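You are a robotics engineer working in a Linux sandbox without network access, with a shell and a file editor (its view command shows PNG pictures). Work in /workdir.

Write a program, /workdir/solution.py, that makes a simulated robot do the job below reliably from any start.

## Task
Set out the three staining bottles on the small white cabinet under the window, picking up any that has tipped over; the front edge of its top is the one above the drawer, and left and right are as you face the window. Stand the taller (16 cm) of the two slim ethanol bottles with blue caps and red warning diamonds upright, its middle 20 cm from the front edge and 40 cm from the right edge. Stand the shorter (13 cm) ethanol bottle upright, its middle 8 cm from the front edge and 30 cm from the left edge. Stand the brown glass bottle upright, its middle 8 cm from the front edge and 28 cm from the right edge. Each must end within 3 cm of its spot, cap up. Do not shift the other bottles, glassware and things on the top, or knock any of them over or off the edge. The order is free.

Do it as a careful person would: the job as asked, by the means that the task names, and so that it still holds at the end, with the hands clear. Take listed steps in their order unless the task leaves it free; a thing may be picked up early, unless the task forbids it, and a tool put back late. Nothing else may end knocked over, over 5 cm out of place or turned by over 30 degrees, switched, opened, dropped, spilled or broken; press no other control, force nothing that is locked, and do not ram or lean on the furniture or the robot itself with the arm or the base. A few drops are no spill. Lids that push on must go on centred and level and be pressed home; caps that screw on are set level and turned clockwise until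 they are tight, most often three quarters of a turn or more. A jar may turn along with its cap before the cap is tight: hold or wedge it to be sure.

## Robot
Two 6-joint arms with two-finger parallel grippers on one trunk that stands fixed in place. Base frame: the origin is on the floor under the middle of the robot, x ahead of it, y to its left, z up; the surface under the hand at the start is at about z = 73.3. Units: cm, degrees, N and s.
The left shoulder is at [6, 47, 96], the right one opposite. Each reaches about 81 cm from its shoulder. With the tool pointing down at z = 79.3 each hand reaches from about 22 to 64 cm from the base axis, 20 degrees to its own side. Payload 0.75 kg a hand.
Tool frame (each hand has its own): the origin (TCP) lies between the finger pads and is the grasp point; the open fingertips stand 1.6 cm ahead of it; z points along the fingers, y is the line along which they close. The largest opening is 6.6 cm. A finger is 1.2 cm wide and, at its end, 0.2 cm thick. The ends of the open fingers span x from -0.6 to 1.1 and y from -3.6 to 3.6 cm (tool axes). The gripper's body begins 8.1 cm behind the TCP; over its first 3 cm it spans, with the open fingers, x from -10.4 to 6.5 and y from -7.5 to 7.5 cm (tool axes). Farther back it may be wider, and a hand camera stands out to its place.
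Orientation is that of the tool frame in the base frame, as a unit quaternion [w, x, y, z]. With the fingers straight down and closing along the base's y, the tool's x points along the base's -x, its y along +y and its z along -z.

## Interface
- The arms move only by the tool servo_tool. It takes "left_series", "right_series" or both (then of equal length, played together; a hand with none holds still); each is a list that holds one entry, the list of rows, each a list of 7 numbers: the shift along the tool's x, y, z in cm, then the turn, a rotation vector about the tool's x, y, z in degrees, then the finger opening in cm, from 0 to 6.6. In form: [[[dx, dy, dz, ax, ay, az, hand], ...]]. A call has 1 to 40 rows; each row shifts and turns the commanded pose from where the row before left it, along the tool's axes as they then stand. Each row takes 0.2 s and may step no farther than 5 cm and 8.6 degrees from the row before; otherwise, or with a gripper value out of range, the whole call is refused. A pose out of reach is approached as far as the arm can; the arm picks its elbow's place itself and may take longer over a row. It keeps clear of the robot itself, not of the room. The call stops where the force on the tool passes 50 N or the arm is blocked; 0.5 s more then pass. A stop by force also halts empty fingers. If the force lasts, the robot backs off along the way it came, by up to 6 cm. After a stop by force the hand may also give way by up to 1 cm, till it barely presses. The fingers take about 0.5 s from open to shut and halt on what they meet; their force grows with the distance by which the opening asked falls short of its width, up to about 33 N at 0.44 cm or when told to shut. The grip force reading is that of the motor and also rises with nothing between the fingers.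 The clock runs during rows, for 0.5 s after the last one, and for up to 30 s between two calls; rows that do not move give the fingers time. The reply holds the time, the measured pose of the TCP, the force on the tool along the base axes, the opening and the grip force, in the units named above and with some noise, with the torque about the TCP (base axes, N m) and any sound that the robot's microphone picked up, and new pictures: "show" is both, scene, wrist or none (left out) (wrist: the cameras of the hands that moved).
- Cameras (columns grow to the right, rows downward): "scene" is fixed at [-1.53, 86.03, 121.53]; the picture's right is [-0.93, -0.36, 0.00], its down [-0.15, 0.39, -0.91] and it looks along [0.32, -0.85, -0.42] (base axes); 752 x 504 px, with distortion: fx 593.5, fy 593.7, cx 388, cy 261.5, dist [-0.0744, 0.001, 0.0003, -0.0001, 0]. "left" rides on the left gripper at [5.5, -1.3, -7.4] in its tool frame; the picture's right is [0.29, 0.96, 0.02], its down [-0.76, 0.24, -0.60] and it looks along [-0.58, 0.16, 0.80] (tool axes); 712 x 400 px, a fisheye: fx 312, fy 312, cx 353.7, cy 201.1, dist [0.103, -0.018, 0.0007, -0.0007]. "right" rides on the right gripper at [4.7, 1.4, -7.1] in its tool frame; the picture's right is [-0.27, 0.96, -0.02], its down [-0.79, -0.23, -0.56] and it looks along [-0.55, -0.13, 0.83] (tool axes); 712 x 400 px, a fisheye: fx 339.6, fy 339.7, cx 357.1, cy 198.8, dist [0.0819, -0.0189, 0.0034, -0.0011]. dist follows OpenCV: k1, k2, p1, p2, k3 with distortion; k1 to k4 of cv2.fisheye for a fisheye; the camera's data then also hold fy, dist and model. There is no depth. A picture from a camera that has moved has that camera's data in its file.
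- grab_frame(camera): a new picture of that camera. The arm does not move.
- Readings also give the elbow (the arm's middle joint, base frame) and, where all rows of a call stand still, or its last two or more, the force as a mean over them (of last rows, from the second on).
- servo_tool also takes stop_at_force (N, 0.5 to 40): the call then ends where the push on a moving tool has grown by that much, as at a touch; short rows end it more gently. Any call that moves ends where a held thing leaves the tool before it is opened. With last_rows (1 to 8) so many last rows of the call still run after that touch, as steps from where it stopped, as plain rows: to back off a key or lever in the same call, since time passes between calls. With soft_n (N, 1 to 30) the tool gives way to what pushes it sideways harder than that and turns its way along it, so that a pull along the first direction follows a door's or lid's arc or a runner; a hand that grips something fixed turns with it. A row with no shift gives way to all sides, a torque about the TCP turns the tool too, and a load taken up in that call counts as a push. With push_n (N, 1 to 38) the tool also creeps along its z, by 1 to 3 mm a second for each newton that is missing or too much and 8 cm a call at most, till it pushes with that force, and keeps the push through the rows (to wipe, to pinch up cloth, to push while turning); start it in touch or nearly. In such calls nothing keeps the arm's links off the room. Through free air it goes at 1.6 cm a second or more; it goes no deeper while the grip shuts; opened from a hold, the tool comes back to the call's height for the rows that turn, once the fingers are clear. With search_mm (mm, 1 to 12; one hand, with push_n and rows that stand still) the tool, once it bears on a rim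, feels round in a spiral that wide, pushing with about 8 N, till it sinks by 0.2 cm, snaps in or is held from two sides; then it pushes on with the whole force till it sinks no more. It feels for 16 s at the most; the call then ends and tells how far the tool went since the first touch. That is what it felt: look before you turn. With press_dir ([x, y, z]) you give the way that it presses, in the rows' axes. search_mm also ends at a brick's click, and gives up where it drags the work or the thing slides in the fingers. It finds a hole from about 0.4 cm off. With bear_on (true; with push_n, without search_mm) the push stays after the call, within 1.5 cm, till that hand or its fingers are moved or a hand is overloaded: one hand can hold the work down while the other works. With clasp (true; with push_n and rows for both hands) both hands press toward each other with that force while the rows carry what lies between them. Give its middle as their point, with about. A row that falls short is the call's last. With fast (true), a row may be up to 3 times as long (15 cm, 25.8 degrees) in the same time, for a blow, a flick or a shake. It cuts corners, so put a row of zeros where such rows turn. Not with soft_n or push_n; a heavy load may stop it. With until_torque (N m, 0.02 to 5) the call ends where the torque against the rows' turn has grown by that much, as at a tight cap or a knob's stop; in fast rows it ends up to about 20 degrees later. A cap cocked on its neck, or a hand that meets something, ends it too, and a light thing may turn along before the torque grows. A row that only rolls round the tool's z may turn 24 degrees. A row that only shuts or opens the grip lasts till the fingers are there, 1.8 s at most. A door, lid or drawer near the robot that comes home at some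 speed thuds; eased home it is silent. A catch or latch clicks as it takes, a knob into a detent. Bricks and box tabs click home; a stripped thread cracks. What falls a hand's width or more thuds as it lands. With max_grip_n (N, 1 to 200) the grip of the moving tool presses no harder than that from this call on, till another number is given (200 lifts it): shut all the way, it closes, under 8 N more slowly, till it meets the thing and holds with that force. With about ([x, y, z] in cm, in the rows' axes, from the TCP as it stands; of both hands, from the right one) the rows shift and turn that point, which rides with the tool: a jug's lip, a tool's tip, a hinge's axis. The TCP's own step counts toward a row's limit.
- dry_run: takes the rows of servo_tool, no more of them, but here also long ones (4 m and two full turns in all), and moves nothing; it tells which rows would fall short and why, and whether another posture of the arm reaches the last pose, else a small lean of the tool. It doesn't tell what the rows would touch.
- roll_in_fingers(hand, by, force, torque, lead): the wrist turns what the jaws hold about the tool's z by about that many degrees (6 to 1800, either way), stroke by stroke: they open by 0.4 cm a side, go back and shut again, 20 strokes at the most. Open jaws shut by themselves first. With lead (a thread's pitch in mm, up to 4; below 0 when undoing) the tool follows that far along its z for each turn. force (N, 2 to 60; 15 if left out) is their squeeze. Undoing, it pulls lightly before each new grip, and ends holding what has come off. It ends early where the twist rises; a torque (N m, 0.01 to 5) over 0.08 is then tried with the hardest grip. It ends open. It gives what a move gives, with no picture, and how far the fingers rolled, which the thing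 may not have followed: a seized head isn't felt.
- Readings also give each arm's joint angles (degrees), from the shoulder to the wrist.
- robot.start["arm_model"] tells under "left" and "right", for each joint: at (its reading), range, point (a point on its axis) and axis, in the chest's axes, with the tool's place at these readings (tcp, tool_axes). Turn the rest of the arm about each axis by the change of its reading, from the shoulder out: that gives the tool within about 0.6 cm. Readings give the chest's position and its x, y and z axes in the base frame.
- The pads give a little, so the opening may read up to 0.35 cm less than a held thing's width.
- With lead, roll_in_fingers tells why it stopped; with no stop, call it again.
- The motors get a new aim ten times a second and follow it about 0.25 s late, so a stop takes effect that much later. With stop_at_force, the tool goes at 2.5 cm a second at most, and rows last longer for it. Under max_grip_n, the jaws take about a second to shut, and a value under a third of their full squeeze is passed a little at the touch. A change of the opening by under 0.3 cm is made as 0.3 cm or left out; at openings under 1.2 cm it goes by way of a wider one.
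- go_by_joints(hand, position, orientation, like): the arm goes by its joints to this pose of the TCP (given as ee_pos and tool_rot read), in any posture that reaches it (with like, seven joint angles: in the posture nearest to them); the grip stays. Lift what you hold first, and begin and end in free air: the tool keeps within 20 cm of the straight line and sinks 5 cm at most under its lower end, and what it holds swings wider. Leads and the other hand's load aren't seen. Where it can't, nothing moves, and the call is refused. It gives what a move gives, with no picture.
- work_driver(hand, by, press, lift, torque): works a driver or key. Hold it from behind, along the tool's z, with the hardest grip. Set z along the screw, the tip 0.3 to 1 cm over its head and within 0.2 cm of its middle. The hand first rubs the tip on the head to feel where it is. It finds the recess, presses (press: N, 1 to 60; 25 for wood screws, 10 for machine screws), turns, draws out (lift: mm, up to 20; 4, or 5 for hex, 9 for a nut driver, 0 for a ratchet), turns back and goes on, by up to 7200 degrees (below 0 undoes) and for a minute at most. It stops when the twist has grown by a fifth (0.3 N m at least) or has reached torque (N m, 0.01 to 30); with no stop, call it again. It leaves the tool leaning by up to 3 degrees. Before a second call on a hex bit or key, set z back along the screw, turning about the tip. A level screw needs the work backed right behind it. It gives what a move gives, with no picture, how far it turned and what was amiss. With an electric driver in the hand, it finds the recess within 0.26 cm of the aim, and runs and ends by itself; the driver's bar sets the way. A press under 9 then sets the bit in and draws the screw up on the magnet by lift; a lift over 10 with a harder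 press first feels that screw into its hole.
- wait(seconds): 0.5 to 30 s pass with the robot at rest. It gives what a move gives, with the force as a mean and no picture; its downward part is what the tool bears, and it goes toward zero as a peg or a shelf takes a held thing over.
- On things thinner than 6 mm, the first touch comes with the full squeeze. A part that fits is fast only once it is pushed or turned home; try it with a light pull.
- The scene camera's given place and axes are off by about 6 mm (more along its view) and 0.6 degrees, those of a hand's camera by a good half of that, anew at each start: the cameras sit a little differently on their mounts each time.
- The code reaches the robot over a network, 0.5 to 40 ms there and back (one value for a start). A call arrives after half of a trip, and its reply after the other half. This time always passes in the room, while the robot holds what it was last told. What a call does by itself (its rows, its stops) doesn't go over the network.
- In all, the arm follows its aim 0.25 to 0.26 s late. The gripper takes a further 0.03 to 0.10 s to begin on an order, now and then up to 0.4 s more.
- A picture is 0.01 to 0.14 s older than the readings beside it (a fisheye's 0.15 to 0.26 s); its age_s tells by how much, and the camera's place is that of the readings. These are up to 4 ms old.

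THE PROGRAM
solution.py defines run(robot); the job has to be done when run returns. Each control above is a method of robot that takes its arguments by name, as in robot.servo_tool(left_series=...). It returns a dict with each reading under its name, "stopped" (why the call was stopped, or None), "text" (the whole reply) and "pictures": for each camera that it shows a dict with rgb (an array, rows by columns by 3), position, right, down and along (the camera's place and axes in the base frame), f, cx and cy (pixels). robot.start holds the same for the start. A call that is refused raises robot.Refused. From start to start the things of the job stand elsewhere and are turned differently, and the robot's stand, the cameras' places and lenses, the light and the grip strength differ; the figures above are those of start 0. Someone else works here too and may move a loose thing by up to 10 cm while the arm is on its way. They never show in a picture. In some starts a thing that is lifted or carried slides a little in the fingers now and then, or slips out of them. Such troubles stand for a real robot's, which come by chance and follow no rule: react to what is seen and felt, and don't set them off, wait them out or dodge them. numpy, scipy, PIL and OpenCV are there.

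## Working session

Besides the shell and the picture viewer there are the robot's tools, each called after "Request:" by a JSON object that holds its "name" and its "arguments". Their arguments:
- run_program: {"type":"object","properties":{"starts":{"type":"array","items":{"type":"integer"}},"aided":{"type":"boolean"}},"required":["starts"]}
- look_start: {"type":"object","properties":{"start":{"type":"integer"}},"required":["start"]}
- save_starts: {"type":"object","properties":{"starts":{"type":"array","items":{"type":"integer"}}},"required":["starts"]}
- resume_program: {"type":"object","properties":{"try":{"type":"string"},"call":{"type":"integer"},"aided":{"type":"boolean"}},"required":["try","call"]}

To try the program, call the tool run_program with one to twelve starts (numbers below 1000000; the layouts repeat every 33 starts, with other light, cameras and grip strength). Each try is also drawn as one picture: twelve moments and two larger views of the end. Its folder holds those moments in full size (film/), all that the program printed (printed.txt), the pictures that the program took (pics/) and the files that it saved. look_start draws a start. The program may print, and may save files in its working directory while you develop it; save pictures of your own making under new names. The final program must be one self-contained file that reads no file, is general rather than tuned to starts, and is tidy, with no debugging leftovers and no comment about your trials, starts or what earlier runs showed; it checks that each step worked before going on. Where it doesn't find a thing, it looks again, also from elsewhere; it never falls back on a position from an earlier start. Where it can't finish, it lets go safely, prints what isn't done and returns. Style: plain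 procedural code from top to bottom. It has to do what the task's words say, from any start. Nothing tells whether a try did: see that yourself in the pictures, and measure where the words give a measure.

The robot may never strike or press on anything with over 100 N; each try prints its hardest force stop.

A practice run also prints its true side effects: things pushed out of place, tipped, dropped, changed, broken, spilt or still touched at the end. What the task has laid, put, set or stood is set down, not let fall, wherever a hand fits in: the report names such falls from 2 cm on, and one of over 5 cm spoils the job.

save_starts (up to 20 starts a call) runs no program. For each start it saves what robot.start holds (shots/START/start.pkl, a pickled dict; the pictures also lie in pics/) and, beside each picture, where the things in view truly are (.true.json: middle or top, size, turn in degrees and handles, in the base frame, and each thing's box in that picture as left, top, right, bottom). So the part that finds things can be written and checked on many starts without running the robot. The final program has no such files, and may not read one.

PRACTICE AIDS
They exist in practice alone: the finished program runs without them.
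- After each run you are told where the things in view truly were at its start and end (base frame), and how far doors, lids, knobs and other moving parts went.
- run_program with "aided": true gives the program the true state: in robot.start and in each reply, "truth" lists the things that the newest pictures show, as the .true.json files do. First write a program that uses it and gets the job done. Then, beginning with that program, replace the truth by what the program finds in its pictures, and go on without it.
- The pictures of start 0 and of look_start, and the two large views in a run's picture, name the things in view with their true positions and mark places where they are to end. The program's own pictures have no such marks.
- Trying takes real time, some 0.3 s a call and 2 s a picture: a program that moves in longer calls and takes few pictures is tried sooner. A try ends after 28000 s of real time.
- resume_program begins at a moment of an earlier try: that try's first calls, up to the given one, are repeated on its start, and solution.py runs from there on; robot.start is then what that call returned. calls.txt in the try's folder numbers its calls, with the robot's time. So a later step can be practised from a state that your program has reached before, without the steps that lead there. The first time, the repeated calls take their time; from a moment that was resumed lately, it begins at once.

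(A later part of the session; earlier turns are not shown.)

```bash
cd /workdir; ls; ls dev; cat dev/build.sh; cat dev/err.py; cat dev/sumr.py
```

```text
dev
pics
runs
shots
solution.py
src
start0
view
build.sh
cam.py
carve.py
common.py
ed.py
err.py
errfit.py
fault.py
fing.py
fric.py
kin.py
lg.py
probe.py
probe_data.py
probe_lift.py
prof.py
reg.py
rep.py
show.py
sol.py
stats.py
sumr.py
t_cal.py
t_cal2.py
t_cal3.py
t_close.py
t_close2.py
t_col.py
t_crop.py
t_dip.py
t_lift.py
t_plan.py
t_plot.py
t_prof.py
t_put.py
t_rand.py
t_ring.py
t_sil.py
t_size.py
t_surv.py
t_th.py
t_truth.py
v_close.py
v_surv.py
wrap.py
#!/bin/bash
cd /workdir; cat src/p[0-9].py > dev/sol.py
if [ "$1" = dev ]; then cat dev/sol.py dev/wrap.py > solution.py; elif [ "$1" = final ]; then cp dev/sol.py solution.py; fi
import sys,numpy as np
# each line: start topx topy yaw tallx tally shortx shorty brownx browny
for l in sys.stdin:
    s,x,y,a,*p=map(float,l.split()); a=np.radians(a+90); R=np.array([[np.cos(a),-np.sin(a)],[np.sin(a),np.cos(a)]])
    e=(np.reshape(p,(3,2))-[x,y])@R+[25,40]-[(20,40),(8,50),(8,28)]; print(int(s),'tall/short/brown',np.linalg.norm(e,axis=1).round(1),e.round(1).tolist())
from lg import *
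import re
for r in sorted(glob.glob('../runs/'+sys.argv[1]+'*')):
    L=load(os.path.basename(r)); o=[]
    for i,c in enumerate(L['calls']):
        h=c['hand']; e=S.forward(h,c['true'])[0]-S.forward(h,c['aim'])[0]
        if np.linalg.norm(e)>(.8 if 'look' not in c['tag'] else 1.5) or c['reply']['stopped']: o.append('%.0f %s %s%s'%(c['reply']['clock'],c['tag'][-9:],e.round(1).tolist(),' STOP '+c['reply']['stopped'][30:70] if c['reply']['stopped'] else ''))
    for k,c in enumerate(L['close']):
        t=L['views'][c['view']]['reply']['clock']
        if c['after'] is None: o.append('%.0f close%d %s %s NONE'%(t,k,c['tag'][:4],c['name'][:5])); continue
        d=c['after'][:3]-c['before'][:3]; a=np.degrees(np.arccos(min(1,S.axis_of(c['after'])@S.axis_of(c['before']))))
        if np.linalg.norm(d)>.8 or a>5: o.append('%.0f close%d %s %s %s %.0fdeg'%(t,k,c['tag'][:4],c['name'][:5],d.round(1).tolist(),a))
    for k,(a,b) in enumerate(zip(L['surveys'],L['surveys'][1:])):
        for n in S.KINDS:
            if n not in a['things']: o.append('s%d no %s'%(k,n))
            elif n in b['things'] and not (k<len(L['moves']) and L['moves'][k]['name']==n):
                d=np.linalg.norm(S.along_axis(a['things'][n],.5)-S.along_axis(b['things'][n],.5))
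                if d>.45: o.append('s%d>%d %s %.1f'%(k,k+1,n[:11],d))
    T=open(r+'/trace.txt').read()
    o+=[' '.join(l.split()) for l in T.split('\n') if re.search(r'-> \w+ (False|None)',l)]
    print(os.path.basename(r),'settles',T.count('/settle'),'views',len(L['views']),' | '.join(o))
```

```bash
cd /workdir/dev; export OMP_NUM_THREADS=1; python sumr.py 025; cd ..; dev/build.sh final; wc solution.py; grep -n -i "development\|debug\|open(\|pickle\|truth" solution.py; ls runs | tail -10
```

```text
025_start200 settles 3 views 77 308 close15 take tall  [0.7, -0.1, -0.4] 1deg | 337 close17 stra tall  [-0.1, -1.0, -0.7] 14deg | s3>4 small media 0.5
025_start203 settles 1 views 60 94 close5 stra tall  [0.6, 0.1, 0.6] 1deg
025_start207 settles 2 views 60 
025_start209 settles 3 views 60 s0>1 small media 0.5 | s1>2 small media 0.5 | s2>3 small media 0.5
025_start210 settles 8 views 60 s0>1 tall ethano 0.6
 1196  7842 61897 solution.py
024_start106
025_start200
025_start203
025_start207
025_start209
025_start210
025_start211
025_start212
x011_start72
x011_start76Traceback (most recent call last):
  File "/workdir/dev/sumr.py", line 4, in <module>
    L=load(os.path.basename(r)); o=[]
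  File "/workdir/dev/lg.py", line 7, in load
    L=pickle.load(open(glob.glob('/workdir/runs/'+run)[0]+'/log.pkl','rb')); return L
                  ~~~~^^^^^^^^^^^^^^^^^^^^^^^^^^^^^^^^^^^^^^^^^^^^^^^^^^^^
FileNotFoundError: [Errno 2] No such file or directory: '/workdir/runs/025_start211/log.pkl'
```

```bash
cd /workdir; sed -n 1,480p dev/sol.py
```

```text
"""Stands the two ethanol bottles and the brown bottle on their spots on the window cabinet.

The hands first survey the top. Its edges and the fingertips in the pictures give the cabinet's
place and correct the arms' readings, and outline models give the bottles and everything else on
it. Each bottle is then moved along a path that is checked for reach and clearance, set down by
touch and measured again. Units: cm and degrees, in the base frame unless stated.
"""
import itertools

import cv2
import numpy as np
from scipy.ndimage import map_coordinates
from scipy.spatial.transform import Rotation

UP = np.array([0.0, 0.0, 1.0])
HANDS = ("right", "left")
SIDE = {"left": 1, "right": -1}
OTHER = {"left": "right", "right": "left"}

# The cabinet's top, whose white outline shows a little beyond its edges, and each bottle's spot
# as distances from the front and the right edge.
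DEPTH, BREADTH, RIM = 50.0, 80.0, 0.42
TOP_SIZE = np.array([DEPTH, BREADTH]) + 2 * RIM
TOP_HEIGHT = 73.3
TALL, BROWN, SHORT = "tall ethanol bottle", "brown bottle", "short ethanol bottle"
SPOTS = {TALL: (20.0, 40.0), BROWN: (8.0, 28.0), SHORT: (8.0, BREADTH - 30.0)}
WEIGHT = {TALL: 1.5, BROWN: 4.5, SHORT: 1.3}
NEAR_ENOUGH = 2.0
MOST_ROUNDS, ATTEMPTS_IN_A_ROW = 18, 3

# A thing is a row of numbers: the middle of its upper end, its axis, its height and its diameter.
END, AXIS, HEIGHT, WIDTH = slice(0, 3), slice(3, 6), 6, 7
# The kinds of things on the top. Profiles and colour marks give heights as shares of the height
# and radii as shares of the diameter; the margin covers what stands out beyond the profile.
ETHANOL = {"margin": 0.1, "marks": [("blue", .975, .27), ("blue", 1, .05), ("light", .72, .5),
                                    ("light", .79, .4), ("label", .47, .5), ("label", .63, .5)]}
MEDIA = {"margin": 0.3, "profile": [(0, .5), (.58, .5), (.86, .2), (.89, .23), (1, .23)],
         "marks": [("yellow", .05, .3), ("yellow", .15, .5), ("yellow", .42, .5), ("teal", .94, .23)]}
FLASK = {"margin": 0.3, "profile": [(0, .43), (.07, .5), (.72, .17), (.97, .17), (1, .19)], "marks": []}
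KINDS = {
    TALL: {"size": (16.0, 4.4), "profile": [(0, .5), (.755, .5), (.855, .27), (1, .27)],
           "rings": [.894, .907, .952], **ETHANOL},
    SHORT: {"size": (13.0, 4.4), "profile": [(0, .5), (.7, .5), (.822, .27), (1, .27)],
            "rings": [.867, .883, .94], **ETHANOL},
    BROWN: {"size": (15.0, 6.3), "profile": [(0, .5), (.63, .5), (.83, .245), (1, .245)], "margin": 0.2,
            "rings": [.835, .878, .892, .952],
            "marks": [("dark", .98, .245), ("light", .91, .245), ("dark", .77, .32), ("dark", .62, .5),
                      ("dark", .03, .5)]},
    "lid": {"size": (1.8, 8.5), "profile": [(0, .5), (1, .5)], "margin": 0.0,
            "marks": [("red", 1, .4), ("red", 1, -.4)]},
    "jar": {"size": (15.4, 9.0), "profile": [(0, .5), (.77, .5), (.84, .42), (1, .42)], "margin": 0.1,
            "marks": [("blue", 1, .33), ("blue", 1, -.33)]},
    "beaker": {"size": (12.7, 9.2), "profile": [(0, .47), (.94, .47), (1, .5)], "margin": 0.5, "marks": []},
    "large media bottle": {"size": (22.6, 10.3), **MEDIA},
    "small media bottle": {"size": (18.0, 8.2), **MEDIA},
    "large flask": {"size": (18.3, 10.5), **FLASK},
    "small flask": {"size": (14.5, 8.4), **FLASK}}
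NECK_SHARE = 0.92
LOOK_ALIKES = (["lid"], ["jar"], ["large media bottle", "small media bottle"], [BROWN], [TALL, SHORT],
               ["large flask", "small flask", "beaker"])

# The robot.
SHOULDER = {hand: np.array([6.0, 47.0 * SIDE[hand], 96.0]) for hand in HANDS}
UPPER_ARM, ELBOW_BEND, FOREARM, HAND_LENGTH = 30.585, 11.227, 30.0, 20.0
STAND_FRONT, STAND_HEIGHT = 18.0, 83.3
# How far a command must lead each joint to move it, either way, and the lead at which the
# shoulder has no more strength to give.
FRICTION = np.array([(-0.17, 0.0, -0.42, -0.25, -0.3, -0.2), (0.17, 0.6, 0.42, 0.25, 0.17, 0.2)])
MOST_LEAD = 3.7
OPEN = 6.6
PAD_CENTRE = np.array([0.15, 0.0, 0.2])
# Cross sections of a finger: tool z, least and greatest x, least and greatest y beyond its pad.
FINGER_SECTIONS = np.array([(1.6, -0.2, 0.8, 0.0, 0.2), (-3.0, -1.8, 1.7, 0.3, 2.2),
                            (-3.5, -1.9, 1.8, 0.3, 3.6), (-4.5, -2.0, 1.9, 0.3, 4.4),
                            (-6.5, -2.2, 2.2, -0.2, 4.4), (-9.0, -2.5, 2.5, -2.0, 4.4)])
# The edges that outline a fingertip in its hand's camera, y again counted from the pad.
FINGER_EDGES = np.array([[(1.5, 1.76, -2.0), (0.78, 0.2, 1.6)],
                         [(0.78, 0.0, 1.6), (-0.2, 0.0, 1.6)],
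                         [(-0.2, 0.0, 1.6), (-1.48, 0.35, -2.0)]])
# Balls (x, y, z, radius in the tool frame) that fill a finger, and the rest of the hand.
FINGER_BALLS = np.array([(0.3, 0.3, 1.2, 0.45), (0.2, 0.55, 0.0, 0.7), (0.0, 0.9, -1.6, 1.1),
                         (0.0, 1.5, -3.4, 1.7), (0.0, 2.4, -5.2, 2.1), (0.0, 2.2, -7.6, 2.3)])
HAND_BALLS = np.array([(0.0, -3.4, -9.8, 3.0), (0.0, 0.0, -9.8, 3.0), (0.0, 3.4, -9.8, 3.0),
                       (5.2, -1.2, -7.6, 1.6), (5.2, 1.2, -7.6, 1.6), (3.4, 0.0, -9.5, 1.8),
                       (-4.8, 0.0, -11.8, 2.6), (-8.2, -1.0, -11.4, 2.5), (-8.2, 1.0, -11.4, 2.5),
                       (0.0, 0.0, -14.5, 3.6), (0.0, 0.0, -19.5, 4.0)])
IN_FINGERS, BEHIND_FINGERS = slice(0, 2 * len(FINGER_BALLS)), slice(2 * len(FINGER_BALLS), None)

# What the pictures correct, and how far each value may be off: the cabinet's x, y, z and yaw;
# a camera's shift and turn on its mount; for a hand also its joints' offsets and their sag.
PARTS = {"top": np.arange(0, 4), "scene": np.arange(4, 10),
         "left": np.arange(10, 28), "right": np.arange(28, 46)}
HAND_SPREAD = [0.33] * 3 + [0.3] * 3 + [1.2, 1.0, 1.0, 3.0, 3.0, 3.0] + [0.01, 0.5, 0.5, 1.0, 1.0, 0.5]
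SPREAD = np.array([3.0, 3.0, 1.0, 3.0] + [0.5, 0.5, 1.2] + [0.6] * 3 + HAND_SPREAD * 2)
JOINT_PLAY = np.array([0.1, 0.1, 0.1, 0.3, 0.3, 0.3])
WIDE_BLUR, BLURS = 9.0, (4.0, 2.0, 0.8)

# Where the hands look from: x, y toward the hand's own side, z, yaw toward the middle, pitch.
PARK = (29, 31, 106, 20, 0)
LOOKOUTS = [(27, 6, 107, 5, -5), (38, 14, 103, 40, 0), (47, 24, 103, 85, 0), PARK]
MORE_LOOKOUTS = [(44, 36, 104, 60, 0), (44, 8, 106, 75, 20), (30, 18, 110, -20, 0), PARK]

# A move's legs, the choices that shape it with their ranges, and the room it may take.
TO_READY, TO_NEAR, TO_GRIP, LIFT, CARRY, LOWER = 0, 1, 2, 3, slice(4, 7), 7
LEG_STEPS = 9
CHOICES = {"pitch": (0, 105), "roll": (-15, 15), "flip": (0, 1), "lower": (0, 2.2),
           "heading": (-130, 130), "swing": (-170, 170), "hop": (0, 2.5),
           "first x": (-14, 14), "first y": (-14, 14), "first swing": (-60, 60),
           "first tilt": (0, 90), "first hop": (0, 2.5),
           "second x": (-14, 14), "second y": (-14, 14), "second swing": (-60, 60),
           "second tilt": (0, 70), "second hop": (0, 2.5),
           "goal x": (-1, 1), "goal y": (-1, 1),
           "slope": (0.1, 0.6), "pull": (0, 12)}
# Where a move may end. A bottle that can't go straight to its spot is first stood down nearer
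# to it, or, if it lies hemmed in, laid down in open space.
AIMS = {"spot": {"leeway": 1.1, "cost": 0.0, "cost per cm": 0.3},
        "nearer": {"leeway": 25.0, "cost": 1.0, "cost per cm": 0.04},
        "open space": {"leeway": 15.0, "cost": 1.5, "cost per cm": 0.0}}
CARRY_HEIGHT, STAND_OFF, CLEAR_HEIGHT = 1.8, 8.5, 29.0
SLOW, FAST = 1.0, 3.0
JOINT_RANGE = np.array([(-120, -80, 44, -168, 12, -168), (120, 67, 168, 168, 120, 168)])
FIELD_CORNER, FIELD_SHAPE = np.array([0.0, -70.0, 68.0]), (92, 141, 58)


# ---------------------------------------------------------------------------------- geometry

def unit(vectors):
    return vectors / np.maximum(np.linalg.norm(vectors, axis=-1, keepdims=True), 1e-9)


def turn(axis, degrees):
    """Rotation matrices about the axis "x", "y" or "z"."""
    angle = np.radians(np.asarray(degrees, float))
    k = "xyz".index(axis)
    i, j = (k + 1) % 3, (k + 2) % 3
    matrix = np.zeros(angle.shape + (3, 3))
    matrix[..., k, k] = 1
    matrix[..., i, i] = matrix[..., j, j] = np.cos(angle)
    matrix[..., j, i] = np.sin(angle)
    matrix[..., i, j] = -np.sin(angle)
    return matrix


def rotation(vector):
    return Rotation.from_rotvec(vector, degrees=True).as_matrix()


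def rotation_vector(matrix):
    return Rotation.from_matrix(matrix).as_rotvec(degrees=True)


def forward(hand, joints):
    """The TCP, the tool's axes and the elbow at these joint angles."""
    q = np.moveaxis(np.asarray(joints, float), -1, 0)
    waist = turn("z", q[0])
    elbow = SHOULDER[hand] + UPPER_ARM * (waist @ turn("y", q[1] + ELBOW_BEND))[..., 2]
    forearm = waist @ turn("y", q[1] + q[2] - 90)
    axes = forearm @ turn("x", q[3]) @ turn("y", q[4]) @ turn("x", q[5]) @ turn("y", 90)
    return elbow + FOREARM * forearm[..., 0] + HAND_LENGTH * axes[..., 2], axes, elbow


def inverse(hand, tcp, axes, slack=0.5):
    """Joint angles for tool poses, elbow up and wrist bent forward; stretched where out of reach."""
    wrist = tcp - HAND_LENGTH * axes[..., 2] - SHOULDER[hand]
    span = np.clip(np.linalg.norm(wrist, axis=-1), 5, UPPER_ARM + FOREARM - slack)
    waist = np.degrees(np.arctan2(wrist[..., 1], wrist[..., 0]))
    at_shoulder = np.arccos((UPPER_ARM ** 2 + span ** 2 - FOREARM ** 2) / (2 * UPPER_ARM * span))
    at_elbow = np.arccos((UPPER_ARM ** 2 + FOREARM ** 2 - span ** 2) / (2 * UPPER_ARM * FOREARM))
    shoulder = np.degrees(np.arccos(unit(wrist)[..., 2]) - at_shoulder) - ELBOW_BEND
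    elbow = 180 - np.degrees(at_elbow) + ELBOW_BEND
    m = turn("y", 90 - shoulder - elbow) @ turn("z", -waist) @ axes @ turn("y", -90)
    twist = np.arctan2(m[..., 1, 0], -m[..., 2, 0])
    bend = np.arccos(np.clip(m[..., 0, 0], -1, 1))
    roll = np.arctan2(m[..., 0, 1], m[..., 0, 2])
    return np.stack([waist, shoulder, elbow, *np.degrees([twist, bend, roll])], -1)


def joint_errors(fit, hand, joints):
    """How far the joints truly stand from their readings: an offset and a sag under gravity."""
    tcp, axes, elbow = forward(hand, joints)
    wrist = tcp - HAND_LENGTH * axes[..., 2]
    mass = tcp - 11 * axes[..., 2] - 2 * axes[..., 0]
    across = turn("z", joints[..., 0])[..., 1]
    forearm = unit(wrist - elbow)
    hinges = [(SHOULDER[hand], UP, 1), (SHOULDER[hand], across, 40), (elbow, across, 30),
              (wrist, forearm, 9), (wrist, unit(np.cross(forearm, axes[..., 2])), 9),
              (wrist, axes[..., 2], 2)]
    load = np.stack([np.sum(np.cross(mass - point, -UP) * axis, -1) / lever
                     for point, axis, lever in hinges], -1)
    return fit[PARTS[hand][6:12]] + fit[PARTS[hand][12:]] * load


def read_joints(world, hand):
    """An arm's six joint readings, with the signs of the right arm."""
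    mirror = -SIDE[hand]
    return np.delete(world["reply"][hand + "_joint angles"], 2) * [mirror, 1, 1, mirror, 1, mirror]


def true_joints(world, hand):
    joints = read_joints(world, hand)
    return joints + joint_errors(world["fit"], hand, joints)


def tool_pose(world, hand):
    return forward(hand, true_joints(world, hand))[:2]


def arm_balls(hand, joints, opening):
    """Centres and radii of balls that fill the fingers, the hand and the forearm."""
    tcp, axes, elbow = forward(hand, joints)
    finger = FINGER_BALLS + [0, opening / 2, 0, 0]
    balls = np.vstack([finger, finger * [1, -1, 1, 1], HAND_BALLS])
    centres = tcp[..., None, :] + balls[:, :3] @ np.swapaxes(axes, -1, -2)
    forearm = np.linspace(tcp - HAND_LENGTH * axes[..., 2], elbow, 7, axis=-2)[..., 1:, :]
    return np.concatenate([centres, forearm], -2), np.r_[balls[:, 3], [3.6] * 6]


def on_top(fit, from_front, from_right):
    """Points of the cabinet's top at these distances from its front and right edge."""
    x, y, z, yaw = fit[PARTS["top"]]
    flat = np.stack([from_front, from_right], -1) - TOP_SIZE / 2
    return flat @ turn("z", yaw)[:, :2].T + [x, y, z]


def edge_distances(fit, points):
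    """The points' distances from the front and the right edge of the top."""
    x, y, z, yaw = fit[PARTS["top"]]
    return (points - [x, y, z]) @ turn("z", yaw)[:, :2] + TOP_SIZE / 2


def top_height(world):
    return world["fit"][PARTS["top"][2]]


# ----------------------------------------------------------------------------------- cameras

def project(picture, pose, points):
    """Pixels of points, for a camera at pose = (position, axes)."""
    x, y, z = np.moveaxis((points - pose[0]) @ pose[1], -1, 0)
    k = picture["dist"]
    if picture["model"] == "fisheye":
        radius = np.hypot(x, y) + 1e-9
        angle = np.arctan2(radius, z)
        a2 = np.minimum(angle, 1.5) ** 2
        scale = angle * (1 + a2 * (k[0] + a2 * (k[1] + a2 * (k[2] + a2 * k[3])))) / radius
        x, y = x * scale, y * scale
    else:
        x, y = x / np.maximum(z, 1), y / np.maximum(z, 1)
        r2 = np.minimum(x * x + y * y, 1.5)
        scale = 1 + r2 * (k[0] + r2 * (k[1] + r2 * k[4]))
        x, y = (x * scale + 2 * k[2] * x * y + k[3] * (r2 + 2 * x * x),
                y * scale + k[2] * (r2 + 2 * y * y) + 2 * k[3] * x * y)
    pixels = np.stack([x * picture["f"] + picture["cx"], y * picture["fy"] + picture["cy"]], -1)
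    return np.clip(pixels, -5000, 5000)


def packed(image):
    """A map of small values as whole thousandths, to save memory."""
    return (1000 * image).astype(np.int16)


def sample(image, pixels):
    """The image's values at a two-dimensional array of pixels; 0 outside of it."""
    values = cv2.remap(image, np.ascontiguousarray(pixels, np.float32), None, cv2.INTER_LINEAR)
    return values / 1000 if image.dtype == np.int16 else values


def view_poses(view, fit):
    """The corrected poses of a view's camera and of the tool that it rides on."""
    name, mount = view["camera"], fit[PARTS[view["camera"]]]
    position, axes = view["mount"]
    position, axes = position + axes @ mount[:3], axes @ rotation(mount[3:6])
    if name == "scene":
        return (position, axes), None
    tcp, tool, _ = forward(name, view["joints"] + joint_errors(fit, name, view["joints"]) + view["play"])
    return (tcp + tool @ position, tool @ axes), (tcp, tool)


def free_pixels(world, view, margin):
    """1 where the picture shows the room and not the robot."""
    picture = view["picture"]
    pose, tool = view_poses(view, world["fit"])
    robot = np.zeros(picture["rgb"].shape[:2], np.uint8)
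    for hand, (joints, opening) in view["arms"].items():
        if hand == view["camera"]:
            steps = np.linspace(FINGER_SECTIONS[:-1], FINGER_SECTIONS[1:], 3, False, axis=1)
            sections = np.vstack([*steps, FINGER_SECTIONS[-1:]])
            for side in (1, -1):
                corners = np.array([[(x, side * (opening / 2 + y), s[0]) for x in s[1:3] for y in s[3:]]
                                    for s in sections])
                pixels = project(picture, pose, tool[0] + corners @ tool[1].T).astype(np.int32)
                for pair in zip(pixels[:-1], pixels[1:]):
                    cv2.fillConvexPoly(robot, cv2.convexHull(np.vstack(pair)), 1)
        else:
            centres, radii = arm_balls(hand, joints, opening)
            upper_arm = np.linspace(SHOULDER[hand], centres[-1], 10)
            centres = np.vstack([centres, upper_arm, SHOULDER[hand], SHOULDER[hand] - 9 * UP])
            radii = np.r_[radii, [3.0] * 10, 6.0, 9.0] + 0.5
            depths = (centres - pose[0]) @ pose[1][:, 2]
            sizes = picture["f"] * radii / np.linalg.norm(centres - pose[0], axis=1)
            for pixel, size in zip(project(picture, pose, centres[depths > 3]), sizes[depths > 3]):
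                cv2.circle(robot, (int(pixel[0]), int(pixel[1])), int(1.15 * size), 1, -1)
    free = 1 - cv2.dilate(robot, np.ones((2 * margin + 1, 2 * margin + 1), np.uint8))
    if picture["model"] == "fisheye":
        rows, columns = np.indices(free.shape)
        free[np.hypot(columns - picture["cx"], rows - picture["cy"]) > 1.15 * picture["f"]] = 0
    return free.astype(np.float32)


def take_view(world, camera, arms_in_front=HANDS):
    """A new picture of the robot at rest, with what is needed to place its camera."""
    world["reply"] = world["robot"].wait(seconds=0.5)
    picture = world["robot"].grab_frame(camera=camera)["pictures"][camera]
    position = np.array(picture["position"], float)
    axes = rotation(rotation_vector(np.array([picture[k] for k in ("right", "down", "along")]).T))
    arms = {hand: (read_joints(world, hand), world["reply"][hand + "_width"]) for hand in arms_in_front}
    view = {"camera": camera, "picture": picture, "mount": (position, axes), "play": np.zeros(6),
            "white": cv2.GaussianBlur(picture["rgb"].min(2).astype(np.float32), (0, 0), 0.9),
            "arms": arms, "detail": 1, "fewest points": 0}
    if camera != "scene":
        view["joints"] = read_joints(world, camera)
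        tcp, tool, _ = forward(camera, view["joints"])
        view["mount"] = (tool.T @ (position - tcp), tool.T @ axes)
    view["pose"] = view_poses(view, world["fit"])[0]
    view["free"] = free_pixels(world, view, 4 if world["calibrated"] else 18)
    return view


def top_outline(inset=0.0):
    """Points round the top, counter-clockwise, as distances from its edges, and their tangents."""
    corners = inset + np.array([(0, 0), (1, 0), (1, 1), (0, 1), (0, 0)]) * (TOP_SIZE - 2 * inset)
    sides = [np.linspace(a, b, count)[1:-1]
             for a, b, count in zip(corners[:-1], corners[1:], (40, 64, 40, 64))]
    return np.vstack(sides), unit(np.vstack([np.gradient(side, axis=0) for side in sides]))


def known_edges(view, fit, ahead=0.0):
    """Pixels along the top's edges and the fingertips, with the bright side on their left."""
    pose, tool = view_poses(view, fit)
    places, tangents = top_outline()
    points = on_top(fit, *(places + ahead * tangents).T)
    if tool:
        ends = FINGER_EDGES + [0, view["arms"][view["camera"]][1] / 2, 0]
        ends = np.vstack([ends[:, ::-1], ends * [1, -1, 1]])
        shares = np.linspace(0.15, 0.85, 6)[:, None, None] + ahead / 4
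        tips = (ends[:, 0] + shares * (ends[:, 1] - ends[:, 0])).reshape(-1, 3)
        points = np.vstack([points, tool[0] + tips @ tool[1].T])
    return project(view["picture"], pose, points), points


def top_colour(view, fit, image):
    """The value that the bare top has in an image of this view."""
    grid = np.meshgrid(np.arange(3, TOP_SIZE[0] - 2), np.arange(3, TOP_SIZE[1] - 2))
    pixels = project(view["picture"], view["pose"], on_top(fit, *grid))
    seen = sample(view["free"], pixels) > 0.99
    if seen.sum() < 30:
        return np.maximum(np.percentile(image, 75, axis=(0, 1)), 1)
    white = sample(view["white"], pixels)[seen]
    return np.maximum(np.median(sample(image, pixels)[seen][white >= np.percentile(white, 30)], 0), 1)


def measure_edges(view, fit, span):
    """Seeks each known edge within span pixels: where the top's white first ends."""
    pixels, points = known_edges(view, fit)
    tangents = unit(known_edges(view, fit, 0.1)[0] - pixels)
    normals = tangents @ [[0, 1], [-1, 0]]
    steps = np.arange(-span - 4, span + 5)
    lines = pixels[:, None] + steps[:, None] * normals[:, None]
    white = sample(view["white"], lines) / top_colour(view, fit, view["white"])
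    white = np.minimum.accumulate(white, 1)
    count = len(top_outline()[0])
    usable = np.vstack([sample(view["free"], lines[:count]),
                        sample(np.ones_like(view["free"]), lines)[count:]]) > 0.99
    eye = view["pose"][0]
    over_stand = eye[0] + (points[:, 0] - eye[0]) * (eye[2] - STAND_HEIGHT) / (eye[2] - fit[2])
    usable[:count] &= over_stand[:count, None] > STAND_FRONT
    if view["camera"] != "scene" and view["arms"][view["camera"]][1] < OPEN - 0.2:
        usable[count:] = False
    fall = white[:, 3:-5] - white[:, 5:-3]
    valid = usable[:, :-8] & usable[:, 8:] & (white[:, :-8] > 0.6) & (white[:, :-8] - white[:, 8:] > 0.1)
    valid[count:] &= white[count:, 8:] < 0.45
    best = np.argmax(fall * valid * np.exp(-(steps[4:-4] / span) ** 2), 1)
    rows, inner = np.arange(len(best)), np.clip(best, 1, 2 * span - 1)
    before, peak, after = (fall[rows, inner + k] for k in (-1, 0, 1))
    found = valid[rows, inner] & (peak > 0.05) & (peak >= before) & (peak >= after)
    shift = inner - span + 0.5 * (after - before) / np.maximum(2 * peak - before - after, 1e-6)
    return pixels + np.where(found, shift, 0)[:, None] * normals, normals * found[:, None]


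def edge_misses(view, fit, found, normals):
    """By how many pixels the known edges miss those found in the picture."""
    return np.sum((known_edges(view, fit)[0] - found) * normals, 1)


def register(world, views, spans):
    """Updates the cabinet's place and the robot's errors from the known edges in new views."""
    before, fit = world["fit"], world["fit"].copy()
    for span in spans:
        information = world["information"].copy()
        gradient = information @ (fit - before)
        plays = []
        for view in views:
            found, normals = measure_edges(view, fit, span)
            miss = edge_misses(view, fit, found, normals)
            weight = 0.5 / np.sqrt(1 + (4 * miss / span) ** 2) / max(1, span / 8)
            slopes = np.zeros((len(miss), len(fit)))
            for i in np.r_[PARTS["top"], PARTS[view["camera"]]]:
                nudged = fit + 0.01 * np.eye(len(fit))[i]
                slopes[:, i] = weight * (edge_misses(view, nudged, found, normals) - miss) / 0.01
            by_play = np.zeros((len(miss), 6))
            if view["camera"] != "scene":
                by_play = slopes[:, PARTS[view["camera"]][6:12]]
            solve = np.linalg.inv(by_play.T @ by_play + np.diag(JOINT_PLAY ** -2))
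            pull = by_play.T @ (weight * miss) + view["play"] / JOINT_PLAY ** 2
            coupling = by_play.T @ slopes
            information += slopes.T @ slopes - coupling.T @ solve @ coupling
            gradient += slopes.T @ (weight * miss) - coupling.T @ solve @ pull
            plays.append((solve @ pull, solve @ coupling))
            view["edge hits"] = np.sum(normals.any(1) & (abs(miss) < 1.5))
        step = -np.linalg.solve(information, gradient)
        fit += step
        world["fit"] = fit
        for view, (own, coupled) in zip(views, plays):
            view["play"] = view["play"] - own - coupled @ step
            view["pose"] = view_poses(view, fit)[0]
            view["free"] = free_pixels(world, view, max(3, span // 2))
    world["information"] = information


def find_cabinet(world, views):
    """A first place for the top: the rectangle that is white inside and darker all round."""
    xs, ys = np.arange(0.0, 121), np.arange(-90.0, 91)
    plane = np.stack([*np.meshgrid(xs, ys), np.full((len(ys), len(xs)), TOP_HEIGHT)], -1)
    total, count = 0, 1e-3
    for view in views:
        pixels = project(view["picture"], view["pose"], plane)
        seen, white = sample(view["free"], pixels), sample(view["white"], pixels)
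        if seen.sum() > 100:
            total = total + seen * np.minimum(white / max(np.percentile(white[seen > 0], 90), 1), 1)
            count = count + seen
    white = (total / count).astype(np.float32)
    centres = np.stack(np.meshgrid(np.arange(38.0, 76), np.arange(-30.0, 31)), -1).reshape(-1, 1, 2)
    best = (-np.inf, None)
    for yaw in np.arange(-24, 25, 1.5):
        inner, outer = ((top_outline(inset)[0] - TOP_SIZE / 2) @ turn("z", yaw)[:2, :2].T
                        + centres - [xs[0], ys[0]] for inset in (2.5, -2.5))
        contrast = np.mean(sample(white, inner) - sample(white, outer), 1)
        if contrast.max() > best[0]:
            best = (contrast.max(), [*centres[contrast.argmax(), 0], TOP_HEIGHT, yaw])
    world["fit"][PARTS["top"]] = best[1]
    world["information"] = np.diag(SPREAD ** -2)
    register(world, views, (30, 24, 18, 12, 8, 5, 4))
    world["calibrated"] = np.median([view["edge hits"] for view in views]) > 50
    if world["calibrated"]:
        world["information"][PARTS["top"], PARTS["top"]] += 1e6
    else:
        world["fit"] = np.zeros(len(SPREAD))


# ------------------------------------------------------------------------------------ things

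def axis_of(things):
    return unit(things[..., AXIS])


def along_axis(things, share):
    """The point of the axis at this share of the height."""
    return things[..., END] + ((share - 1) * things[..., HEIGHT])[..., None] * axis_of(things)


def is_lying(thing):
    return axis_of(thing)[2] < 0.7


def radius_at(name, shares):
    return np.interp(shares, *np.transpose(KINDS[name]["profile"]))


def distance_to(name, thing, points):
    """How far the points lie outside of a thing."""
```

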